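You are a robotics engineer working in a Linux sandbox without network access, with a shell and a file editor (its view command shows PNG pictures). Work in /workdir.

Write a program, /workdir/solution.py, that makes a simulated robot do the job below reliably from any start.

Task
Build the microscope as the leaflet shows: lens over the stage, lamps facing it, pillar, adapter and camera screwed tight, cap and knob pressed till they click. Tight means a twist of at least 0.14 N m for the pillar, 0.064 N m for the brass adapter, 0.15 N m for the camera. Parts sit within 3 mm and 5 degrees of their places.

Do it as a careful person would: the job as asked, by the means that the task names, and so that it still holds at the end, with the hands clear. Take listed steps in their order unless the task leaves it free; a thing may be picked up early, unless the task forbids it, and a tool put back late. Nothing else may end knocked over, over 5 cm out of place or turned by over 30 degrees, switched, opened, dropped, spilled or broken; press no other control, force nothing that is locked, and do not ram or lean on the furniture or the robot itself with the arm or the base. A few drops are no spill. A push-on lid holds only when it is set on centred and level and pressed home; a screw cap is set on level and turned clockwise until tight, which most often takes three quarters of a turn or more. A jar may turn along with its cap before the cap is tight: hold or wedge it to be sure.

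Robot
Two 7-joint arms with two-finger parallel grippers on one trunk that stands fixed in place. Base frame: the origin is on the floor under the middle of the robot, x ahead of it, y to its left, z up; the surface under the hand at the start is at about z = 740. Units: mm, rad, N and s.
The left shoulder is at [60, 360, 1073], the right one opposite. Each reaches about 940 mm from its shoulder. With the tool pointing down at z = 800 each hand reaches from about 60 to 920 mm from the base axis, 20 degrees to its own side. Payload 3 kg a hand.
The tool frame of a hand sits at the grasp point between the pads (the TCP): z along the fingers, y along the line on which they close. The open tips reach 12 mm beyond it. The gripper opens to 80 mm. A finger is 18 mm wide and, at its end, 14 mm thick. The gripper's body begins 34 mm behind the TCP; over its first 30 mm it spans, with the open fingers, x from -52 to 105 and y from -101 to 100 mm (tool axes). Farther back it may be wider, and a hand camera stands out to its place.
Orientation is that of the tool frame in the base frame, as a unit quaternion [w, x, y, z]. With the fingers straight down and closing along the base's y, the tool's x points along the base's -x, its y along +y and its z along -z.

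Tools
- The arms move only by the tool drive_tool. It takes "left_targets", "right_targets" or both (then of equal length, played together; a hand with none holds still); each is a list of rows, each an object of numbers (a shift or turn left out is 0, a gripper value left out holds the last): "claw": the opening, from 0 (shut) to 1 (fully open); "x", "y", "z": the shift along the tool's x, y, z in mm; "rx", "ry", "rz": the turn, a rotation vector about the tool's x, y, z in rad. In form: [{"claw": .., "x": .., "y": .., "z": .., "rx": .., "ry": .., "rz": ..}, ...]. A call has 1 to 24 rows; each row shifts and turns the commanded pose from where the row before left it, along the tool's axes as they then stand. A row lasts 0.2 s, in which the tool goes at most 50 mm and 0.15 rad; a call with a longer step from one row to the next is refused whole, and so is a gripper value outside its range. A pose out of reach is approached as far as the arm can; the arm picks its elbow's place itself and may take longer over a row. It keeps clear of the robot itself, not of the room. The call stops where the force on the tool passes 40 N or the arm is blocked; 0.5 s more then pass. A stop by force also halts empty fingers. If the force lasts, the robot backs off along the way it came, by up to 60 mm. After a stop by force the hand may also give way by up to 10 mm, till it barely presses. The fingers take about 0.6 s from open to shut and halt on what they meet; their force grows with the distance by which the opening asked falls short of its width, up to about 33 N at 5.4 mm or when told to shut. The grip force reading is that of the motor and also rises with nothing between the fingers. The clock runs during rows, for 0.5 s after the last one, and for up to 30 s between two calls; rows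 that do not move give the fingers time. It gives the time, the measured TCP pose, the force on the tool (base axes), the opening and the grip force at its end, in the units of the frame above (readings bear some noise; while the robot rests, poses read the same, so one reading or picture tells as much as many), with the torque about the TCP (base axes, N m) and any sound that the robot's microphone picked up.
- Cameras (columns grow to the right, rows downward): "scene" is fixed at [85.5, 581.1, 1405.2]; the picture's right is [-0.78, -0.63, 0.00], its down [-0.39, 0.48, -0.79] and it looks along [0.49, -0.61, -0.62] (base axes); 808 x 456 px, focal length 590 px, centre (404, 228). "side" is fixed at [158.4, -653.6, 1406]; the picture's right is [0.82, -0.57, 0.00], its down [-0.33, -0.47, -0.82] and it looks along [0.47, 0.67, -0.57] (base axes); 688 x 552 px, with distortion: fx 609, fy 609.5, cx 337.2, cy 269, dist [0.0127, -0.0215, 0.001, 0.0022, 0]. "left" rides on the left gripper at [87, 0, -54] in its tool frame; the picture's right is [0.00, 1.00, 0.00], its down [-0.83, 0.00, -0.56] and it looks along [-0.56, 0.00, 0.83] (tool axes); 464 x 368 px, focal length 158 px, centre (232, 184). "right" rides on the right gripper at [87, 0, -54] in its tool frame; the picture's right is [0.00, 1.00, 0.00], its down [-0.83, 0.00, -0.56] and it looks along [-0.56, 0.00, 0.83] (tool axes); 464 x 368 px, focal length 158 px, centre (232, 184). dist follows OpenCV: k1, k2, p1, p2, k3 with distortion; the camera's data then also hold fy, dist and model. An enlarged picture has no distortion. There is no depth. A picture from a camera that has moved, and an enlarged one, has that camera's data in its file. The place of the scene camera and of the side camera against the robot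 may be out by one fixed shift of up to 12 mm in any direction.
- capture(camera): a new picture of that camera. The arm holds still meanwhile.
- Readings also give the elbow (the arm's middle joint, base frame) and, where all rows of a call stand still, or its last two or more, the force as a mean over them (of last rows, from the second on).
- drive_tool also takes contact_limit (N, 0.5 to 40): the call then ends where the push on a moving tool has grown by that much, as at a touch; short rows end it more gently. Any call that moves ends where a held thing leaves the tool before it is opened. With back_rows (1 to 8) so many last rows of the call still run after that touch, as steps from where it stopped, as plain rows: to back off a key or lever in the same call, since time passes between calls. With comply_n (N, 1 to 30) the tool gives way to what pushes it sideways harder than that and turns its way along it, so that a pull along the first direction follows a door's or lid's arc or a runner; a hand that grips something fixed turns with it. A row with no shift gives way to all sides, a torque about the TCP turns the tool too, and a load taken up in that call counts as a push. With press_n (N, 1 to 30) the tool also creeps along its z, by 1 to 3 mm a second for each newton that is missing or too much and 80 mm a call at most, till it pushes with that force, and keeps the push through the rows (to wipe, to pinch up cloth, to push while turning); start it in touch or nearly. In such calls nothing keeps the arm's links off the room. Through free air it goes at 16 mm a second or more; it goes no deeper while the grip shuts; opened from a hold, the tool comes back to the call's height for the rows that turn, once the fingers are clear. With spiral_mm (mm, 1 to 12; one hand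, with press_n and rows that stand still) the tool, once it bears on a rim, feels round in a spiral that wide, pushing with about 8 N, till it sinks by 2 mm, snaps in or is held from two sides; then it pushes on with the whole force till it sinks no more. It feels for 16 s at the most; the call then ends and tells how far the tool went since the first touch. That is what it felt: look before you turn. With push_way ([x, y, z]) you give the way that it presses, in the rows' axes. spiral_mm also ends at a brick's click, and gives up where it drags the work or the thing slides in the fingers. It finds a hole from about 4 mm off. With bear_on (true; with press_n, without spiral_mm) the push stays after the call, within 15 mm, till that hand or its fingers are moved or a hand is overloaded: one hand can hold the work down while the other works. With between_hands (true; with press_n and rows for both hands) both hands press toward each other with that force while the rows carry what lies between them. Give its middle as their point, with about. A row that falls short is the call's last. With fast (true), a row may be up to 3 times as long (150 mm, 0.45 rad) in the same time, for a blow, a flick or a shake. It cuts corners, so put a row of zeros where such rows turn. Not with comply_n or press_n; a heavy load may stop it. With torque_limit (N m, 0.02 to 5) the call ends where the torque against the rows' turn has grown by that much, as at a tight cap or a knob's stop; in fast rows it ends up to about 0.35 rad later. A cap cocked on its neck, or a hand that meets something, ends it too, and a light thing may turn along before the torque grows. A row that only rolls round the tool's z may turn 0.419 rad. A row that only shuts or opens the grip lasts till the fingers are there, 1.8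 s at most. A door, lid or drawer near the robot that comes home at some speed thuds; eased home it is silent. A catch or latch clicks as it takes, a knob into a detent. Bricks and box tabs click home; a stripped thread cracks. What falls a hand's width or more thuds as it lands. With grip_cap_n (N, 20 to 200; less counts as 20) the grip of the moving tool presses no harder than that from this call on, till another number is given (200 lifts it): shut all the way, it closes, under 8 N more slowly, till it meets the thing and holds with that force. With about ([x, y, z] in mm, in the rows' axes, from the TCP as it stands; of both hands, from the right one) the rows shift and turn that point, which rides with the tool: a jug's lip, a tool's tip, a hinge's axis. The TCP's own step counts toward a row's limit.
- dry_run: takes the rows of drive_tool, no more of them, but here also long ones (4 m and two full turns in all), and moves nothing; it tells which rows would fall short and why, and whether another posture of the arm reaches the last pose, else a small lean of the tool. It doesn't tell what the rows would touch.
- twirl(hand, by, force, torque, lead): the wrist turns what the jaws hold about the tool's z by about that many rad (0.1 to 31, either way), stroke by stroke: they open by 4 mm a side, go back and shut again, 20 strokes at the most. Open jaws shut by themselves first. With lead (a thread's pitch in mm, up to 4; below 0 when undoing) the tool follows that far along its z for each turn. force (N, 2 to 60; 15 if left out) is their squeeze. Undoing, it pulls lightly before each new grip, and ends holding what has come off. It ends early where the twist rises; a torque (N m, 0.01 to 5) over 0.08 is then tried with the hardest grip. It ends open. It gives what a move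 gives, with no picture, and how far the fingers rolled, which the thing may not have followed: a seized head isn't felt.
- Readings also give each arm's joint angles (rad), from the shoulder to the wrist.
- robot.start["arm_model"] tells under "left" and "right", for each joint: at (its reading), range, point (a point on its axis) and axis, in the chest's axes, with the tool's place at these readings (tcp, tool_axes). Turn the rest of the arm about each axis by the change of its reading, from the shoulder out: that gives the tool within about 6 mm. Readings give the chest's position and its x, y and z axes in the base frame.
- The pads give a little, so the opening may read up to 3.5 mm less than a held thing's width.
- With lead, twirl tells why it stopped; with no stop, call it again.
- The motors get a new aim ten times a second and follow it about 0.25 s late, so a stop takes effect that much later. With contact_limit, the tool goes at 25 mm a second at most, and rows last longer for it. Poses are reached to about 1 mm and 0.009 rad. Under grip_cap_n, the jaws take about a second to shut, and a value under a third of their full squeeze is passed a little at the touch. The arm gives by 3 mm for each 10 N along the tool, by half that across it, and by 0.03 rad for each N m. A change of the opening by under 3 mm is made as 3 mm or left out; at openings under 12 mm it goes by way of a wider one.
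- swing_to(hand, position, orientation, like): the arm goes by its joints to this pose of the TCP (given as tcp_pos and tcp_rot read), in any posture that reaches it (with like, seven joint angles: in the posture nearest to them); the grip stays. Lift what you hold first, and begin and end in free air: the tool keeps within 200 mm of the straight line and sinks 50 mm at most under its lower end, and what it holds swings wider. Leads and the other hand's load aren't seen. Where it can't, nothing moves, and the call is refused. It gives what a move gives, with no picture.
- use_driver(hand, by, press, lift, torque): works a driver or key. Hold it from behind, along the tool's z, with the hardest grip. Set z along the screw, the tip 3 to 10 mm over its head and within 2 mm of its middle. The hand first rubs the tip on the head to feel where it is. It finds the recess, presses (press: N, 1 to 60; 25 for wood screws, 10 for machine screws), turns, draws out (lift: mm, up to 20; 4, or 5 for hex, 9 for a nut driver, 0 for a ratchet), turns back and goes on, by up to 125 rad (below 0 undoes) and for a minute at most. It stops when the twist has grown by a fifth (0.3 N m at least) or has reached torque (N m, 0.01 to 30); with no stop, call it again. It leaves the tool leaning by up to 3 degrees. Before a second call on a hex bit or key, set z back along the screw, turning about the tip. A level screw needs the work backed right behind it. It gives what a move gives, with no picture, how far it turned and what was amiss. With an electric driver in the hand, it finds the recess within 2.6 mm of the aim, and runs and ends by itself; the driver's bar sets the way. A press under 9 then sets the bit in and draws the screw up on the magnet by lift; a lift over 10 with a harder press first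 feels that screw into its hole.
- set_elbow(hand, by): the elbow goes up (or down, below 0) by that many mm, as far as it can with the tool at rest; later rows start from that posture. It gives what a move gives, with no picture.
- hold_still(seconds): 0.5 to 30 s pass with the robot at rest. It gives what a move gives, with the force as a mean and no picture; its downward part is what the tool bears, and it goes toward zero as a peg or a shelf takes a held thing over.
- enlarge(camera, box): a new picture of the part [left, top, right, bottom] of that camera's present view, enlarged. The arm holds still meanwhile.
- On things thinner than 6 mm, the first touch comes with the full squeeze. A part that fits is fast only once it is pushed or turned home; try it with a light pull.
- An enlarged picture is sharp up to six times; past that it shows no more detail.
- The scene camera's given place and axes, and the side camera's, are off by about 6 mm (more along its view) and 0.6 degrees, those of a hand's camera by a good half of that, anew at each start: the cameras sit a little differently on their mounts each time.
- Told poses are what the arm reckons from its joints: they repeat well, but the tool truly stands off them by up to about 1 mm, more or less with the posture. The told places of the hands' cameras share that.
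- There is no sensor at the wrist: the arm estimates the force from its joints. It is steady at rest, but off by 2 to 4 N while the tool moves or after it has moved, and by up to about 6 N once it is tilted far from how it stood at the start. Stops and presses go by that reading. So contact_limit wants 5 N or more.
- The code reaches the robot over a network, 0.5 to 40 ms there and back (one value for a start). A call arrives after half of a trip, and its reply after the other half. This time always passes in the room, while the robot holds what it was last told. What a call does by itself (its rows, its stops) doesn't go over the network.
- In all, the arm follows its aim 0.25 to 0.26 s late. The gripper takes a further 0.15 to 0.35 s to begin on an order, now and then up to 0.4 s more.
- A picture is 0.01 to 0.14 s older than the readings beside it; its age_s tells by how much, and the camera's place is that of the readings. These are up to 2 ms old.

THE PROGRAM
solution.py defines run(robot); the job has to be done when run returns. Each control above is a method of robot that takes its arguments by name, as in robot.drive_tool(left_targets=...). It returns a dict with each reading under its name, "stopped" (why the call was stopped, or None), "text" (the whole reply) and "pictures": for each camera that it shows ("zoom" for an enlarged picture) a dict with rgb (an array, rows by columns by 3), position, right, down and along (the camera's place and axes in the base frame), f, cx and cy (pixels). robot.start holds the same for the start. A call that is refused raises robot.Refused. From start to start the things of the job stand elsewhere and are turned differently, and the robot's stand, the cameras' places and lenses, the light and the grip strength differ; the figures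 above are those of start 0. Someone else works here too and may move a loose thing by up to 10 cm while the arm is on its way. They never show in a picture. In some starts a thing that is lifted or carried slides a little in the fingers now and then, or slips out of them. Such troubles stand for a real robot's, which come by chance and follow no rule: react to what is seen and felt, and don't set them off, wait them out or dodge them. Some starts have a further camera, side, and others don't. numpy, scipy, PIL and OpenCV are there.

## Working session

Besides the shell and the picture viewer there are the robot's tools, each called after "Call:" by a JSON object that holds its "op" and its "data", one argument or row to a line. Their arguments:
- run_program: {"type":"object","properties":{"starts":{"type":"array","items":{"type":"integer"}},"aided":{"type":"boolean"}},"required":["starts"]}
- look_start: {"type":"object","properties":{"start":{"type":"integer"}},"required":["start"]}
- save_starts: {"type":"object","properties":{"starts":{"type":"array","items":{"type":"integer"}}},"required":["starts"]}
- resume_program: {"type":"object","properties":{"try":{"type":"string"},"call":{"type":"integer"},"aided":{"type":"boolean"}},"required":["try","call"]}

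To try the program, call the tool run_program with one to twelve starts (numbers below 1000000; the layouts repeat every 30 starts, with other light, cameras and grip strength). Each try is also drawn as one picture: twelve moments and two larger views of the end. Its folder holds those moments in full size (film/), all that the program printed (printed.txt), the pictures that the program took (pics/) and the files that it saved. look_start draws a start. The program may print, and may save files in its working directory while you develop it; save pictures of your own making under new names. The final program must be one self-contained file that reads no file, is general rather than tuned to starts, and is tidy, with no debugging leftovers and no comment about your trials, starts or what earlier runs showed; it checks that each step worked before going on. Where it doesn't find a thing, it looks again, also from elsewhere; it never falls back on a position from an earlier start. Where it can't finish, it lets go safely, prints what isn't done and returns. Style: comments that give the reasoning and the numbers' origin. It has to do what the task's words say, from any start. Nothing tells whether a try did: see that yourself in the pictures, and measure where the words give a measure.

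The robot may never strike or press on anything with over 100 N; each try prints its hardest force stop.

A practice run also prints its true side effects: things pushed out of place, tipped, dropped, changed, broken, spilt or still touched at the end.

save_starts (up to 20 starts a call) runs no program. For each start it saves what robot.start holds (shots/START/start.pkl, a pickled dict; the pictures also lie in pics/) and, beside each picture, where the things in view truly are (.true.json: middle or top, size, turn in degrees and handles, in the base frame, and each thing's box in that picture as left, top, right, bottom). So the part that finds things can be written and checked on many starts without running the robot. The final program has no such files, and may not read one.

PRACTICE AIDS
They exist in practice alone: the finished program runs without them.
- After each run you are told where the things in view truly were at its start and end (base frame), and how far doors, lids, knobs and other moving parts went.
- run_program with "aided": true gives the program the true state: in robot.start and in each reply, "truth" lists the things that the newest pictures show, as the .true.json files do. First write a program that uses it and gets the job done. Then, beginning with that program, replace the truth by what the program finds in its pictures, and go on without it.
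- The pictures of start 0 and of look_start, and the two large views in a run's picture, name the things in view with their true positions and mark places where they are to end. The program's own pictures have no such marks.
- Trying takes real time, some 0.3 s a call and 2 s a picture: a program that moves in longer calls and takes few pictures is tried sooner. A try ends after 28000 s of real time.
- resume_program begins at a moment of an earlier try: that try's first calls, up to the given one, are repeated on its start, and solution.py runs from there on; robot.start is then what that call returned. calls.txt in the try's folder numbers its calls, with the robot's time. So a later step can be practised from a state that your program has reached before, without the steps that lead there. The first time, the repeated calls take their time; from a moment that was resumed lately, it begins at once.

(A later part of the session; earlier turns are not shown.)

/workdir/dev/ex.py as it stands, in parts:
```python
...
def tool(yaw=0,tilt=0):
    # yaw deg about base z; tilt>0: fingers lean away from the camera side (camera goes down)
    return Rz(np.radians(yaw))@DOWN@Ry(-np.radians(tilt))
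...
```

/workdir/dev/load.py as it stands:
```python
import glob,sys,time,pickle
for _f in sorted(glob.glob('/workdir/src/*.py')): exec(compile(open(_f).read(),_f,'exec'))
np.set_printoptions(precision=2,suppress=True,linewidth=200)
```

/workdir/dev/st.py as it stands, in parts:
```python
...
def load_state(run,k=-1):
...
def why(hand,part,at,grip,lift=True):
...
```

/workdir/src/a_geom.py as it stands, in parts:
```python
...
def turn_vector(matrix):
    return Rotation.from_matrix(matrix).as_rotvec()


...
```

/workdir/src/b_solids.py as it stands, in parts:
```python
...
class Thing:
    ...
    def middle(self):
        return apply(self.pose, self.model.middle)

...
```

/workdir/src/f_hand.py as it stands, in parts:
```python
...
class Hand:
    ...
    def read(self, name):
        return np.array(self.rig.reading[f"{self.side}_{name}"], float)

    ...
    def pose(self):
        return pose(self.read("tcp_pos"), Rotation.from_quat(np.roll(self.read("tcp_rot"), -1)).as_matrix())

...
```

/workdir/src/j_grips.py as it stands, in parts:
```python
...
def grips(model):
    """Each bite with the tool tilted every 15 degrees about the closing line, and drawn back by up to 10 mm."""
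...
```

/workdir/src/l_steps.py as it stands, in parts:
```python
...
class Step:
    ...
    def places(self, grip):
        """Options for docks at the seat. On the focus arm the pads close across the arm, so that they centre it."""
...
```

```bash
cd /workdir; cat src/n_insert.py src/o_run.py; cat dev/st.py dev/plan.py dev/wrap.py dev/ed.py
```

```text
# ----------------------------------------------------------------------------
# Putting a part in, pressing it and screwing it tight
# ----------------------------------------------------------------------------

HOVER = 14.0  # how far over its mate a part is held while both are measured
GIVE = 0.4    # mm by which arm, pads and microscope give for each newton of push
SHORT = 20 * DEG  # a stroke that ends sooner has met the twist at once


def insert(bench, hand, step):
    """Line the held part up over its mate by sight, and lower it by feel."""
    part, over = step.part, pose((step.entry + HOVER) * Z)
    for _ in range(3):
        dock = carry(bench, hand, step.places)
        depth = step.thread[0] if step.thread else (inverse(step.seat) @ dock.at)[2, 3]
        hand.move(step.seat_near(dock.at) @ over @ inverse(hand.hold))
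        if step.thread:  # begin with a long stroke, so that the thread has caught before the fingers open
            hand.follow(arc(hand, part.pose, stroke_ends(hand, dock.at)[1]))
        for _ in range(3):
            if slid := check_hold(bench, hand):
                break
            bench.refit(step.mate, [snap(hand, apply(step.seat, circle(8) * 15 + step.entry * Z), 35)])
            seat = step.seat_near(part.pose)
            error, _ = pose_gap(part.pose, seat @ over)
            hand.move(seat @ over @ inverse(hand.hold))
            if error < 3:
                break
        if not slid and lower(hand, step, seat, depth):
            return
        hand.back_off()
    raise Trouble(f"the {part.name} does not go in")


def lower(hand, step, seat, depth):
    """Lower the part till it is that high over its seat, or till it clicks. Where it bears on a rim, feel for the
    hole. Gives whether it got there."""
    axis, clicks = seat[:3, 2], hand.rig.clicks

    def there():
        step.fast |= bool(step.click) and hand.rig.clicks > clicks
        off = (inverse(seat) @ step.part.pose)[:3, 3]
        return step.fast if step.click else -3 < off[2] - depth < 2 and math.hypot(off[0], off[1]) < 5

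    for force in (step.click or TOUCH) + np.array([0, 5, 0]):
        # Aim a little too deep, so that the touch ends the move, unless the fingers would meet something there.
        drop = (inverse(seat) @ hand.aim @ hand.hold)[2, 3] - depth + (0 if step.part.model in SLIDES else 2.5)
        hand.move(shifted(hand.aim, -axis * drop), step=4, contact_limit=TOUCH)
        if there():
            break
        if not hand.drive([{}] * 3, hand.pose, press_n=float(force), spiral_mm=4,
                          push_way=(-axis @ hand.aim[:3, :3]).tolist()):
            # With no stop the robot goes on aiming as deep as it pressed.
            hand.move(shifted(hand.aim, axis * GIVE * force), linger=2)
            hand.aim = hand.pose
        if there():
            break
    return there()


def arc(hand, frame, angle, advance=0.0):
    """The tool's path as it turns about a frame's z (anticlockwise) and sinks along it."""
    count = max(1, math.ceil(abs(angle) / ROW_TURN))
    return [frame @ pose(-Z * advance * share, turn(Z * angle * share)) @ inverse(frame) @ hand.aim
            for share in np.arange(1, count + 1) / count]


def turning_opening(hand):
    """The camera's corners need the full opening to pass between the fingers."""
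    return hand.dock.grip.width + 10 if hand.held.model.round else FULL_OPENING


def stroke_ends(hand, at):
    """How far the hand is to turn about the part's axis, clockwise (below 0) and back. On the focus arm the pads
    have to open and shut more across the arm than along it, or they would send it swinging."""
    things, grip, model, ends = hand.rig.known(but=[hand.held]), hand.dock.grip, hand.held.model, []
    facing = wrap(heading((at @ grip.tool)[:3, 1]) - math.pi / 2, math.pi) if model in RIDERS else 0
    for way in (-1, 1):
        span = (45 if model in RIDERS else 90) * DEG - way * facing
        angles, q = way * np.linspace(0, max(span, 0), 10), hand.posture
        tools = [at @ pose(rotation=turn(Z * angle)) @ grip.tool for angle in angles]
        room = np.minimum(*[hand.room(tools, things, width) for width in (turning_opening(hand), grip.width)])
        ends.append(0.0)
        for angle, tool, gap in zip(angles, tools, room):
            q = hand.arm.follow(q, [tool]) if gap > 3 else None
            if q is None or hand.arm_room(q, things)[0] < 5 or not hand.arm.low[6] + 0.1 < q[0, 6] < hand.arm.high[6] - 0.1:
                break
            q, ends[-1] = q[0], angle
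    return ends


def push(hand, axis, force):
    """Press along the axis by position. Press_n would leave the robot's aim at a depth that it doesn't tell."""
    hand.move(hand.aim, linger=2)
    unloaded = hand.read("mean force") @ axis
    for _ in range(4):
        missing = force - (hand.read("mean force") @ axis - unloaded)
        if missing < 3:
            break
        hand.move(shifted(hand.aim, -axis * GIVE * min(missing, 18)), linger=3)


def screw(hand, step):
    """Turn the part on, stroke by stroke. The torque reading is rough, so the part counts as tight only when strokes
    stop at once against the twist several times in a row; more times if that comes earlier than its height let on."""
    part, grip, opening = step.part, hand.dock.grip, turning_opening(hand)
    length, turns, force, twist = step.thread
    frame = step.seat_near(part.pose)
    axis, pitch = frame[:3, 2], length / turns / (2 * math.pi)
    needed = np.clip((part.pose - frame)[:3, 3] @ axis, 0, length) / pitch
    frame[:3, 3] = part.pose[:3, 3]
    low, high = stroke_ends(hand, frame)
    if high - low < 2 * SHORT:
        raise Trouble(f"there is no room to turn the {part.name}")
    held, yaw, turned, stops = inverse(frame) @ hand.pose, 0.0, 0.0, 0
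    while stops < (3 if turned > needed - math.pi else 6):
        if turned > (turns + 3) * 2 * math.pi:
            raise Trouble(f"the {part.name} does not come tight")
        if yaw - low < SHORT:
            back = high - yaw if part.model.round else math.pi / 2  # the pads need the camera's faces
            hand.release(opening)
            hand.follow(arc(hand, frame, back))
            yaw, held = yaw + back, grip.tool
            hand.move(frame @ pose(-pitch * min(turned, needed) * Z, turn(Z * yaw)) @ held)
            hand.shut_on(grip.width)
            hand.held, hand.hold = part, inverse(held)
            if not -4.5 < hand.width - grip.width < 3:
                raise Trouble(f"the fingers missed the {part.name}")
        stop = None
        with contextlib.suppress(Bump):  # the push and the jolt of a stroke may add up to the robot's limit
            if stops or turned > needed - 1.0:
                push(hand, axis, force)
            else:
                hand.move(shifted(hand.aim, -axis * GIVE * 5))
            stop = hand.follow(arc(hand, frame, low - yaw, pitch * (yaw - low)), torque_limit=twist)
        now = inverse(frame) @ hand.pose @ inverse(held)
        done = wrap(yaw - heading(now[:3, 0]) - 2) + 2
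        if stop is not None:
            stops = stops + 1 if stop and done < SHORT else int(bool(stop))
        yaw, turned = yaw - done, turned + max(done, 0.1)
        # A push bends the arm aside by some millimetres, and the focus arm swings along: back onto the axis.
        hand.move(frame @ pose(now[2, 3] * Z, turn(Z * yaw)) @ held, linger=1)
    step.fast = True
# ----------------------------------------------------------------------------
# The job
# ----------------------------------------------------------------------------

TRIES = 7


def swing_of(bench):
    """The focus arm, and the angle about the pillar by which its ring is off the stage."""
    arm = next(part for part in bench.parts if part.model is FOCUS_ARM)
    ring = apply(inverse(bench.foot.pose) @ arm.pose, (-PILLAR_X, 0, RING_TOP))
    return arm, math.atan2(-ring[1], PILLAR_X - ring[0])


def carry_riders(bench, part, motion):
    for rider in {*bench.fixed, part}:
        if rider.model in RIDERS and not any(hand.held is rider for hand in bench.rig.hands):
            rider.pose = motion @ rider.pose


def centre_lens(bench, hand):
    """Swing the focus arm over the stage by the part that is still in the fingers. The lens turns easily in its ring,
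    so the pads are first brought square to the arm, to cage it as they open."""
    part, (arm, angle) = hand.held, swing_of(bench)
    if part is not arm:
        hand.follow(arc(hand, part.pose, -wrap(heading(hand.pose[:3, 1]) - heading(arm.pose[:3, 1]), math.pi)))
    if abs(angle) * PILLAR_X > 1:
        before = hand.pose
        hand.move(pose(arm.pose[:3, 3], turn(-angle * Z)) @ shifted(before, -arm.pose[:3, 3]), step=2, linger=2)
        carry_riders(bench, part, hand.pose @ inverse(before))


def measure_swing(bench, hand, part):
    """Find how far the focus arm has swung while it was worked on; the lamps stop it at about ten degrees."""
    arm, _ = swing_of(bench)
    views, foot_views = close_ups(hand, arm, also=bench.foot)
    bench.refit(bench.foot, foot_views)
    before = arm.pose
    guesses = [before @ pose(rotation=turn(Z * angle * DEG)) for angle in range(-15, 16, 3)]
    share = bench.best_fit(arm, guesses, views, (1.5, 1.5, 1, 0.015, 0.015, 0.02))
    motion, arm.pose = arm.pose @ inverse(before), before
    if share > SURE:
        carry_riders(bench, part, motion)


def inspect(bench, hand, step):
    """Look at the part on its mate from two sides. The task allows 3 mm and 5 degrees."""
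    part, model = step.part, step.part.model
    if model in RIDERS:
        measure_swing(bench, hand, part)
    views, mate_views = close_ups(hand, part, also=step.mate)
    bench.refit(step.mate, mate_views)
    share = bench.best_fit(part, [part.pose, step.seat_near(part.pose)], views,
                           np.repeat([2, min(0.05, 2 / model.radius)], 3))
    aside, above, angle = step.misfit()
    print(f"{part.name}: {aside:.1f} mm aside, {above:.1f} mm above, {angle / DEG:.1f} degrees off its seat ({share:.2f})")
    if share < SURE or aside > 2.5 or abs(above) > 2.5 or angle > 4.5 * DEG:
        raise Trouble(f"the {part.name} is not in its place")
    if model in RIDERS and abs(swing_of(bench)[1]) * PILLAR_X > (1.8 if model is CAMERA else 5):
        raise Trouble("the lens is not over the stage")
    if model.round:  # its yaw doesn't show, so it takes its seat's; only the lens has play enough to lean
        lean = shortest_turn(step.seat[:3, 2], part.pose[:3, 2]) if model is LENS else np.eye(3)
        part.pose = pose(part.middle, lean @ step.seat[:3, :3]) @ pose(-model.middle)


def build_in(bench, step):
    part = step.part
    locate(bench, part)
    again = step.engaged()
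    if again:
        hand = regrip(bench, step)
    else:
        step.fast, hand = False, fetch(bench, step)
        insert(bench, hand, step)
    try:
        if step.thread and not step.fast:
            screw(hand, step)
        elif again and not step.fast and not lower(hand, step, step.seat_near(part.pose), 0):
            raise Trouble(f"the {part.name} does not go home")
        if part.model in RIDERS:
            centre_lens(bench, hand)
    finally:
        let_go(hand)
    if part.model in SLIDES:
        part.pose = step.seat_near(part.pose)
    inspect(bench, hand, step)
    part.margin = 1.0
    bench.fixed.append(part)


def free_hands(bench, step):
    """After trouble: leave a part that is on its mate there, and put any other down."""
    for hand in bench.rig.hands:
        if hand.held and step.engaged():
            let_go(hand)
        elif hand.held:
            lay_aside(bench, hand)


def persist(work, tidy):
    """Try the work till it goes without trouble. Gives whether it did."""
    for attempt in range(TRIES):
        try:
            tidy()
            work(attempt)
            return True
        except Trouble as trouble:
            print(f"Trouble: {trouble}.")
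    return False


def run(robot):
    rig = Rig(robot)
    bench = Bench(rig)
    if not persist(lambda attempt: explore(bench, attempt), lambda: None):
        print("Not done: the kit was not found, and nothing was built.")
        return
    steps = leaflet_steps(bench)
    while steps and persist(lambda _: build_in(bench, steps[0]), lambda: free_hands(bench, steps[0])):
        steps.pop(0)
    persist(lambda _: [hand.park() for hand in rig.hands], lambda: steps and free_hands(bench, steps[0]))
    print("Not done: " + ", ".join(step.part.name for step in steps) + "." if steps else "The microscope is built.")
"""offline: rebuild a bench from a saved state.  rig,B,steps=load_state('030_start32',k)"""
import sys; sys.path.insert(0,'/workdir/dev'); exec(open('/workdir/dev/load.py').read())
from rec import *
from mont import mont
import collections
def desc(k): t=k.at@k.grip.tool; return '%s tilt%d z%.0f lean%.0f yaw%.0f o%.0f c%.1f'%(k.hand.side[0],k.grip.tilt,k.grip.tool[2,3],np.degrees(angle_between(t[:3,2],-Z)),np.degrees(heading(t[:3,1]))-90,k.opening-k.grip.width,k.cost)
def load_state(run,k=-1):
    d=glob.glob('/workdir/runs/'+run)[0]; fs=sorted(glob.glob(d+'/state_*.pkl')); f=fs[k] if abs(k)<50 else [x for x in fs if int(x[-8:-4])<=k][-1]; st=pickle.load(open(f,'rb'))
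    with open(d+'/calls.pkl','rb') as h: rig=Rig(Fake(pickle.load(h)[2]))
    B=Bench(rig)
    for t,(n,p,m,a,fx) in zip(B.fixed[:4]+B.parts,st['things']):
        t.pose,t.margin,t.astray=p,m,a
        if fx and t not in B.fixed: B.fixed.append(t)
    for h,(m,c,l,w) in zip(rig.hands,st['hands']): h.mount,h.cast=m,c
    steps=leaflet_steps(B)
    for s,i in zip(steps,st['order']): s.part=B.parts[i]
    return rig,B,steps
def views(run,rig,lo,hi):
    C=[c for c in calls(glob.glob('/workdir/runs/'+run)[0])[1:] if 'refused' not in c[2]]; out=[]
    for n,(name,a,r) in enumerate(C[:hi],1):
        rig.reading.update(r)
        if n>=lo and name in('enlarge','capture'):
            v=View(list(pics(r)['pictures'].values())[0],rig.hands[a['camera']=='right']); v.n=n; out.append(v)
    return out
def overlay(v,things,scenery=(),gamma=0.7,col=(255,0,255),im=None):
    if im is None: im=np.ascontiguousarray((255*(v.rgb/255.)**gamma).astype('u1'))
    for t in things:
        for q in v.project(v.edges_near(t,list(scenery),1)[0])[0]: cv2.circle(im,(int(q[0]*16),int(q[1]*16)),12,col,-1,cv2.LINE_AA,4)
    return im
def why(hand,part,at,grip,lift=True):
    tool=at@grip.tool; things=hand.rig.known(but=[part]); o=min(80,grip.width+8)
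    for tag,w in(('room',o),('shut',grip.width)):
        r={t.name:hand.room([tool],[t],w)[0] for t in things}; n=min(r,key=r.get)
        if r[n]<LEAST_ROOM: return '%s %s %.1f'%(tag,n.replace(' ','_'),r[n])
    qs=hand.arm.solve([tool])[0]
    if not qs: return 'ik'
    r={t.name:hand.arm_room(qs[:1],[t])[0] for t in things}; n=min(r,key=r.get)
    if r[n]<0: return 'arm %s %.0f'%(n,r[n])
    wp=things+[Thing('',part.model,at)]
    if not(hand.way_out(tool,qs[0],-tool[:3,2],wp,o) or hand.way_out(tool,qs[0],Z,wp,o)): return 'empty'
    if not hand.way_out(tool,qs[0],Z,things,grip.width,(part.model,inverse(grip.tool))): return 'loaded'
    return 'ok'
def whys(hand,part,sel=lambda g:True):
    return dict(collections.Counter(' '.join(why(hand,part,t,g).split()[:2]) for t in twins(part.model,part.pose) for g in grips(part.model) if sel(g) and (t@g.tool)[2,2]<-math.cos(STEEPEST)))
"""offline: plan every fetch for the collected starts"""
exec(open('/workdir/dev/data.py').read())
import os
def world(d):
    f='/tmp/world_%s.pkl'%d[-2:]; rig,V,T,B=bench(d)
    if not os.path.exists(f):
        vs=[v for v in V if v.tag[0] in('leaflet','survey')]; B.assign(B.parts,vs,B.area(PART_AREA))
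        for p in B.parts:
            c=[v for v in V if v.tag[0]==TN.get(p.name,p.name) and np.linalg.norm(p.middle-v.tag[1])<35]; old=p.pose
            if c and B.pinpoint(p,c)<SURE: p.pose=old
        pickle.dump([p.pose for p in B.parts],open(f,'wb'))
    for p,a in zip(B.parts,pickle.load(open(f,'rb'))): p.pose=a; p.margin=2.0
    return rig,B
def desc(k): t=k.at@k.grip.tool; return '%s tilt%d z%.0f lean%.0f yaw%.0f o%.0f c%.1f'%(k.hand.side[0],k.grip.tilt,k.grip.tool[2,3],np.degrees(angle_between(t[:3,2],-Z)),np.degrees(heading(t[:3,1]))-90,k.opening-k.grip.width,k.cost)
def plan_all(rig,B,name,brief=True):
    global take,lift,put_down,locate,hand_over
    out=[]
    def take(b,p,k): out.append('take '+desc(k)); p.pose=k.at; k.hand.dock=k
    def lift(h): pass
    def put_down(b,h,k): out.append('DOWN '+desc(k)+' at %s'%(inverse(B.board.pose)@k.at)[:2,3].round()); cur[0].pose=k.at
    def locate(b,p): pass
    def hand_over(b,g,t): out.append('PASS '+desc(g)+' > '+desc(t)+' at %s'%g.at[:3,3].round()); t.hand.dock=t
    Hand.park=lambda s:None; cur=[0]
    for st in leaflet_steps(B):
        out.clear(); cur[0]=p=st.part; t0=time.time(); t=np.degrees(angle_between(p.pose[:3,2],Z))
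        try:
            h=fetch(B,st); k=next(docks(h,p,st.places(h.dock.grip))); out.append('put '+desc(k)+' h%.0f'%(inverse(st.seat)@k.at)[2,3])
            if st.thread: out.append('span %s'%np.degrees(turning_room(h,p,k.at,k.posture,80 if p.model is CAMERA else k.grip.width+10)).round())
            p.pose=seat_near(st,k.at)
        except Trouble as e: out.append('FAIL '+str(e)); p.pose=st.seat
        if p.model is PILLAR: p.pose=st.seat
        p.margin=1.0
        if not brief or len(out)>2+bool(st.thread) or 'FAIL' in out[-1] or time.time()-t0>8: print(name,p.name[:6],'t%.0f %.1fs'%(t,time.time()-t0),' | '.join(out),flush=True)
if __name__=='__main__':
    for d in DS:
        if d[-2:] in sys.argv[2:]: plan_all(*world(d),d[-2:],sys.argv[1]=='b')
def why(hand,part,at,grip,lift=True):
    tool=at@grip.tool; things=hand.rig.known(but=[part]); o=min(80,grip.width+8)
    r={t.name:hand.room([tool],[t],o)[0] for t in things}; n=min(r,key=r.get)
    if r[n]<LEAST_ROOM: return 'room %s %.1f'%(n,r[n])
    r={t.name:hand.room([tool],[t],grip.width)[0] for t in things}; n=min(r,key=r.get)
    if r[n]<LEAST_ROOM: return 'shut %s %.1f'%(n,r[n])
    qs=hand.arm.solve([tool])[0]
    if not qs: return 'ik'
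    r={t.name:hand.arm_room(qs[:1],[t])[0] for t in things}; n=min(r,key=r.get)
    if r[n]<0: return 'arm %s %.0f'%(n,r[n])
    wp=things+[Thing('',part.model,at)]
    if not(hand.way_out(tool,qs[0],-tool[:3,2],wp,o) or hand.way_out(tool,qs[0],Z,wp,o)): return 'empty'
    if not hand.way_out(tool,qs[0],Z,things,grip.width,(part.model,inverse(grip.tool))): return 'loaded'
    return 'ok'
def whys(hand,part,sel):
    import collections
    return dict(collections.Counter(' '.join(why(hand,part,t,g).split()[:2]) for t in twins(part.model,part.pose) for g in grips(part.model) if sel(g) and (t@g.tool)[2,2]<-math.cos(STEEPEST)))
"""development wrapper: logs and records a run of the program in src"""
import sys; sys.path.insert(0,'/workdir/dev')
exec(open('/workdir/dev/load.py').read())
from rec import Rec
import traceback
_run=run; G=globals(); S={}
def desc(k): t=k.at@k.grip.tool; return '%s tilt%d z%.0f lean%.0f yaw%.0f o%.0f c%.1f'%(k.hand.side[0],k.grip.tilt,k.grip.tool[2,3],np.degrees(angle_between(t[:3,2],-Z)),np.degrees(heading(t[:3,1]))-90,k.opening-k.grip.width,k.cost)
def show(a):
    if isinstance(a,Dock): return desc(a)
    if isinstance(a,Step): a=a.part
    if isinstance(a,Thing): return a.name+(' None' if a.pose is None else ' %s t%.0f'%(a.middle.round(1),np.degrees(angle_between(a.pose[:3,2],Z))))
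    if isinstance(a,Hand): return a.side[0]
    if isinstance(a,(bool,int,float,np.bool_,np.floating)): return '%.2f'%a
    return ''
def traced(name,after=False):
    f=G[name]
    def g(*a,**k):
        if not after: S['R'].log(name,*filter(None,map(show,a)))
        r=f(*a,**k)
        if after: S['R'].log(name,*filter(None,map(show,a)),'->',show(r))
        return r
    G[name]=g
for n in 'take put_down hand_over insert screw regrip search lay_aside centre_lens shove'.split():
    if n in G: traced(n)
for n in 'locate lower'.split(): traced(n,True)
def delta(a,b,m):
    return '%s %s'%((apply(b,m.middle)-apply(a,m.middle)).round(1),np.degrees(turn_vector(b[:3,:3]@a[:3,:3].T)).round(1))
def moved(name,pick):
    f=G[name]
    def g(*a,**k):
        t=pick(a); p=t.pose; r=f(*a,**k); S['R'].log('   ~',name,t.name,delta(p,t.pose,t.model),'%.2f'%S.get('share',0)); return r
    G[name]=g
_fit=fit_edges
def fit_edges(*a,**k):
    r=_fit(*a,**k); S['share']=r[0]; return r
moved('glance',lambda a:a[2]); moved('check_hold',lambda a:a[1].held)
_refit=Bench.refit
def refit(B,t,v):
    p=t.pose; _refit(B,t,v); S['R'].log('   ~ refit',t.name,delta(p,t.pose,t.model),'%.2f'%S.get('share',0))
Bench.refit=refit
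_order=Hand._order
def order(s,control,aim,**k):
    try: return _order(s,control,aim,**k)
    finally:
        st=s.rig.reading.get('stopped'); heard=re.search(r'heard:[^\n|]*',s.rig.reading.get('text',''))
        if st or heard or 'press_n' in k: S['R'].log('   !',s.side[0],s.pose[:3,3].round(1),'F',s.read('wrist_force').round(),'w%.1f'%s.width,(st or '')[:70],heard.group(0) if heard else '')
Hand._order=order
_build=build_in
def build_in(bench,step):
    S['bench']=bench
    pickle.dump(state(bench),open('state_%04d.pkl'%S['R'].n,'wb')); S['R'].log('=====',step.part.name,'cpu%.0f'%(time.process_time()-S['R'].cpu)); _build(bench,step)
def state(B):
    return dict(things=[(t.name,t.pose,t.margin,t.astray,t in B.fixed) for t in B.fixed[:4]+B.parts],hands=[(h.mount,h.cast,h.lens,{k:v for k,v in h.wide.items()}) for h in B.rig.hands],arm=B.rig.reading['arm_model'],order=[B.parts.index(s.part) for s in S['steps']])
def restore(B,st):
    for t,(n,p,m,a,f) in zip(B.fixed[:4]+B.parts,st['things']):
        t.pose,t.margin,t.astray=p,m,a
        if f and t not in B.fixed: B.fixed.append(t)
    for h,(m,c,l,w) in zip(B.rig.hands,st['hands']): h.mount,h.cast,h.lens,h.wide=m,c,l,w
_steps=leaflet_steps
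def leaflet_steps(B):
    S['steps']=_steps(B); return list(S['steps'])
def run(robot):
    R=S['R']=Rec(robot); G['print']=R.log
    try: _run(R)
    except Exception: R.log(traceback.format_exc())
    R.log('end cpu%.0f'%(time.process_time()-R.cpu))
def sub(f,a,b):
    f='/workdir/src/'+f; import glob; f=glob.glob(f+'*')[0]; s=open(f).read(); assert s.count(a)==1,(f,s.count(a),a); open(f,'w').write(s.replace(a,b))
def cut(f,a,b,new):
    "replace from a up to (not including) b; b None = end"
    import glob; f=glob.glob('/workdir/src/'+f+'*')[0]; s=open(f).read(); assert s.count(a)==1,(f,s.count(a),a); i=s.index(a); j=len(s) if b is None else s.index(b,i+1); open(f,'w').write(s[:i]+new+s[j:])
```

```bash
cd /workdir; cat > dev/build.py <<'E'
import glob
head='''"""Builds the microscope that the leaflet shows."""
'''
src='\n\n'.join(open(f).read().strip('\n')+'\n' for f in sorted(glob.glob('/workdir/src/*.py')))
open('/workdir/final.py','w').write(head+'\n'+src)
E
python3 dev/build.py; python3 -c "import final"; wc final.py; echo "exec(open('/workdir/dev/wrap.py').read())" > solution.py; cat dev/tl.sh dev/cl.py dev/pv.py dev/data.py dev/rec.py; ls runs | tail -20; df -h /workdir | tail -1
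```

```text
  2178  14345 112432 final.py
# troubles of a run: sh dev/tl.sh 030
for d in /workdir/runs/$1*; do echo "## ${d##*_}: $(grep -c 'off its seat' $d/log.txt) seats; $(tail -2 $d/log.txt | sed 's/\[[^]]*\] //' | tr '\n' ' ' | cut -c1-110)"; grep 'Trouble\|REFUSED\|Error\|passed its\|thud\|crack\|search\|put_down\|shove' $d/log.txt | sed -e 's/stopped in row [0-9]* ([a-z]* hand): //' -e 's/Trouble: //' -e 's/ t[0-9]*\]/]/' | cut -c1-${2:-100}; done
"""python3 dev/cl.py RUN first last : the calls in brief"""
import sys,glob,re; sys.path.insert(0,'/workdir/dev')
from rec import *
from scipy.spatial.transform import Rotation as R_
d=glob.glob('/workdir/runs/*'+sys.argv[1])[-1]; n=0; np.set_printoptions(precision=1,suppress=True,linewidth=200)
for name,a,r in calls(d)[1:]:
    if 'refused' in r: continue
    n+=1
    if int(sys.argv[2])<=n<=int(sys.argv[3]) and name not in('enlarge',):
        s=a.get('hand') or ('right' if 'right_targets' in a else 'left'); rows=a.get(s+'_targets',[])
        tot={k:round(sum(x.get(k,0) for x in rows),2) for k in('x','y','z','rz','claw')}; tot={k:v for k,v in tot.items() if abs(v)>.04}
        m=R_.from_quat(np.roll(r[s+'_tcp_rot'],-1)).as_matrix()
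        print(n,name[:5],s[0],len(rows),' '.join('%s%g'%kv for kv in tot.items()),*['%s=%s'%(k[:5],v) for k,v in a.items() if k in('contact_limit','torque_limit','press_n')],'|',np.array(r[s+'_tcp_pos']),'yaw%.0f'%np.degrees(np.arctan2(m[1,1],m[0,1])),'ax',np.degrees(m[:2,2]),'F',np.array(r.get(s+'_mean force',r[s+'_wrist_force'])).round(),'T%.2f'%r[s+'_wrist_torque'][2],'w%.1f'%r[s+'_width'],(r['stopped'] or '')[11:14],(r['stopped'] or '').split(':')[-1][:32])
"""python3 dev/pv.py RUN cols scale n1 n2 ... : montage of the pictures taken at these calls"""
import sys,glob; sys.path.insert(0,'/workdir/dev')
from rec import *; from mont import mont
d=glob.glob('/workdir/runs/*'+sys.argv[1])[-1]; C=[c for c in calls(d)[1:] if 'refused' not in c[2]]; ims=[];lb=[]
for a in sys.argv[4:]:
    lo,hi=(a.split('-')*2)[:2]
    for n in range(int(lo),int(hi)+1):
        for p in pics(C[n-1][2]).get('pictures',{}).values(): ims.append(p['rgb']); lb.append(str(n))
mont(ims,int(sys.argv[2]),'/workdir/pics/a.png',0.75,float(sys.argv[3]),lb); print(lb)
"""load a collection run"""
import sys; sys.path.insert(0,'/workdir/dev'); exec(open('/workdir/dev/load.py').read())
from rec import *
from mont import mont
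def dataset(d):
    C=calls(d); rig=Rig(Fake(C[0][2])); tags,T=pickle.load(open(d+'/tags.pkl','rb')); tg={t[0]:t[1:] for t in tags}; out=[]; n=0
    for name,args,r in C[1:]:
        if 'refused' in r: continue
        n+=1; rig.reading.update(r)
        if n in tg:
            h=rig.hands[args['camera']=='right']; v=View(list(pics(r)['pictures'].values())[0],h); v.tag=tg[n]; v.truth=r.get('truth',[]); out.append(v)
    return rig,out,T
def overlay(v,things,scenery=(),gamma=0.7,col=(255,0,255),im=None):
    if im is None: im=np.ascontiguousarray((255*(v.rgb/255.)**gamma).astype('u1'))
    for t in things:
        P=v.edges_near(t,list(scenery),1)[0]
        for q in v.project(P)[0]: cv2.circle(im,(int(q[0]*16),int(q[1]*16)),12,col,-1,cv2.LINE_AA,4)
    return im
DS=sorted(glob.glob('/workdir/runs/025*')+glob.glob('/workdir/runs/026*'))
def truefoot(T):
    f=[t for t in T if t['name']=='microscope foot'][0]; return pose([f['centre'][0]-28,f['centre'][1],764])
NAMES={'stage disc':DISC,'dimmer knob':KNOB,'pillar':PILLAR,'height sleeve':SLEEVE,'focus arm':FOCUS_ARM,'pillar cap':CAP,'zoom lens':LENS,'brass adapter':ADAPTER,'camera':CAMERA,'lamp':LAMP}
def calibrated(d):
    rig,V,T=dataset(d); foot=Thing('foot',FOOT,truefoot(T)); fit_edges(foot,[v for v in V if v.tag[0]=='foot'],[],(10,10,10,.01,.01,.1),(14,10,7,5,3,2,1.5,1.2,1),True)
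    return rig,V,T,foot

TN={'disc':'stage disc','knob':'dimmer knob','sleeve':'height sleeve','cap':'pillar cap','lens':'zoom lens','adapter':'brass adapter'}
def bench(d):
    rig,V,T=dataset(d); B=Bench(rig); B.foot.pose=truefoot(T)
    fit_edges(B.foot,[v for v in V if v.tag[0]=='foot'],[],(10,10,10,.01,.01,.1),(14,10,7,5,3,2,1.5,1.2,1),True); B.board.pose=B.table.pose=B.foot.pose
    lf=[t for t in T if t['name']=='microscope leaflet'][0]; a=(lf['yaw']+90)*DEG; B.leaflet.pose=pose([*lf['centre'][:2],740],turn(Z*a))@pose([-96.5,0,0])
    return rig,V,T,B
"""recording proxy and replay (development only)"""
import pickle,cv2,numpy as np,time
class Rec:
    def __init__(s,robot,quiet=False):
        s.r=robot; s.start=robot.start; s.Refused=robot.Refused; s.f=open('calls.pkl','wb'); s.n=0; s.put('start',{},robot.start); s.logf=open('log.txt','w'); s.t=0; s.cpu=time.process_time()
    def put(s,name,args,rep):
        r=dict(rep)
        if 'pictures' in r:
            keep=r['pictures'] if name in('enlarge','capture','start') else {}
            r['pictures']={k:{**v,'rgb':cv2.imencode('.png',v['rgb'])[1]} for k,v in keep.items()}
        pickle.dump((name,args,r),s.f); s.f.flush()
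    def log(s,*a): print('[%d t%.0f]'%(s.n,s.t),*a,file=s.logf,flush=True)
    def __getattr__(s,name):
        def f(**k):
            try: rep=getattr(s.r,name)(**k)
            except s.Refused as x:
                s.put(name,k,{'refused':str(x)}); s.log('REFUSED',name,str(x)[:200]); raise
            s.n+=1; s.t=rep.get('time',s.t); s.put(name,k,rep); return rep
        return f
def calls(d):
    out=[]
    with open(d+'/calls.pkl','rb') as f:
        while True:
            try: c=pickle.load(f)
            except EOFError: break
            out.append(c)
    return out
def pics(r):
    for p in r.get('pictures',{}).values():
        if p['rgb'].ndim<3: p['rgb']=cv2.imdecode(p['rgb'],1)
    return r
class Fake:
    class Refused(Exception): pass
    def __init__(s,start): s.start=pics(start)
026_start39
026_start44
026_start46
026_start52
026_start54
026_start56
026_start57
026_start59
027_start11
027_start35
027_start5
028_start5
029_start5
030_start30
030_start32
030_start33
030_start41
030_start47
030_start65
031_start65
/dev/vda        252G  3.0G   79G   4% /
```

View /workdir/start0/pics/000_scene.png

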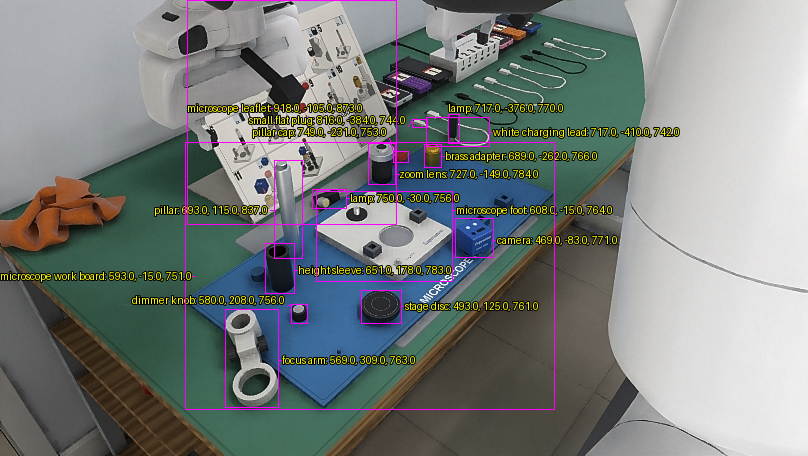

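```bash
cd /workdir; cat > /tmp/t1.py <<'E'
exec(open('/workdir/dev/st.py').read())
rig,B,steps=load_state('030_start32',-1)
st=[s for s in steps if s.part.model is LENS][0]
for t in B.fixed: print(t.name,t.middle.round(1),t.margin,np.degrees(turn_vector(t.pose[:3,:3])).round(1))
for h in rig.hands:
    for g in grips(LENS):
        if g.builds: print(h.side,g.tool[:3,3],[why(h,st.part,at,g) for at,_,_ in st.places(g)])
E
OMP_NUM_THREADS=1 python3 /tmp/t1.py
```

```text
foot [507.3  85.9 764.2] 0.0 [ 0.  -0.  -0.1]
board [492.6  85.2 751.5] 0.0 [ 0. -0.  0.]
table [ 629.6 -250.7  756.9] 0.0 [ 0. -0.  0.]
leaflet [818.4  71.9 874.6] 2.0 [-0.1  0.  -1.8]
cap [569.5  85.5 944.5] 1.0 [-0.2 -0.4 -0.1]
focus arm [520.7  85.6 854.1] 1.0 [-0.4 -1.9  0.2]
pillar [569.5  85.4 857.4] 1.0 [-0.1 -0.  -0. ]
disc [479.5  85.6 766.2] 1.0 [0.1 0.1 0. ]
sleeve [568.8  85.7 803.1] 1.0 [-0.1  0.  -0. ]
lamp [479.6  32.8 796.9] 1.0 [-0.8  0.3 89.6]
lamp [480.  137.9 796.4] 1.0 [  1.   -0.2 -90.4]
knob [431.  139.2 775.3] 1.0 [0.2 0.2 0. ]
left [ 0.  0. 63.] ['room focus_arm -0.0', 'room pillar -11.7']
left [ 0.   0.  65.5] ['room focus_arm 0.0', 'room pillar -11.6']
left [ 0.  0. 68.] ['room focus_arm 0.4', 'room pillar -11.5']
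left [ 0.   0.  70.5] ['loaded', 'room pillar -11.5']
left [ 0.  0. 73.] ['loaded', 'room pillar -11.4']
right [ 0.  0. 63.] ['room focus_arm -0.0', 'room pillar -11.7']
right [ 0.   0.  65.5] ['room focus_arm 0.0', 'room pillar -11.6']
right [ 0.  0. 68.] ['room focus_arm 0.4', 'room pillar -11.5']
right [ 0.   0.  70.5] ['loaded', 'room pillar -11.5']
right [ 0.  0. 73.] ['loaded', 'room pillar -11.4']
```

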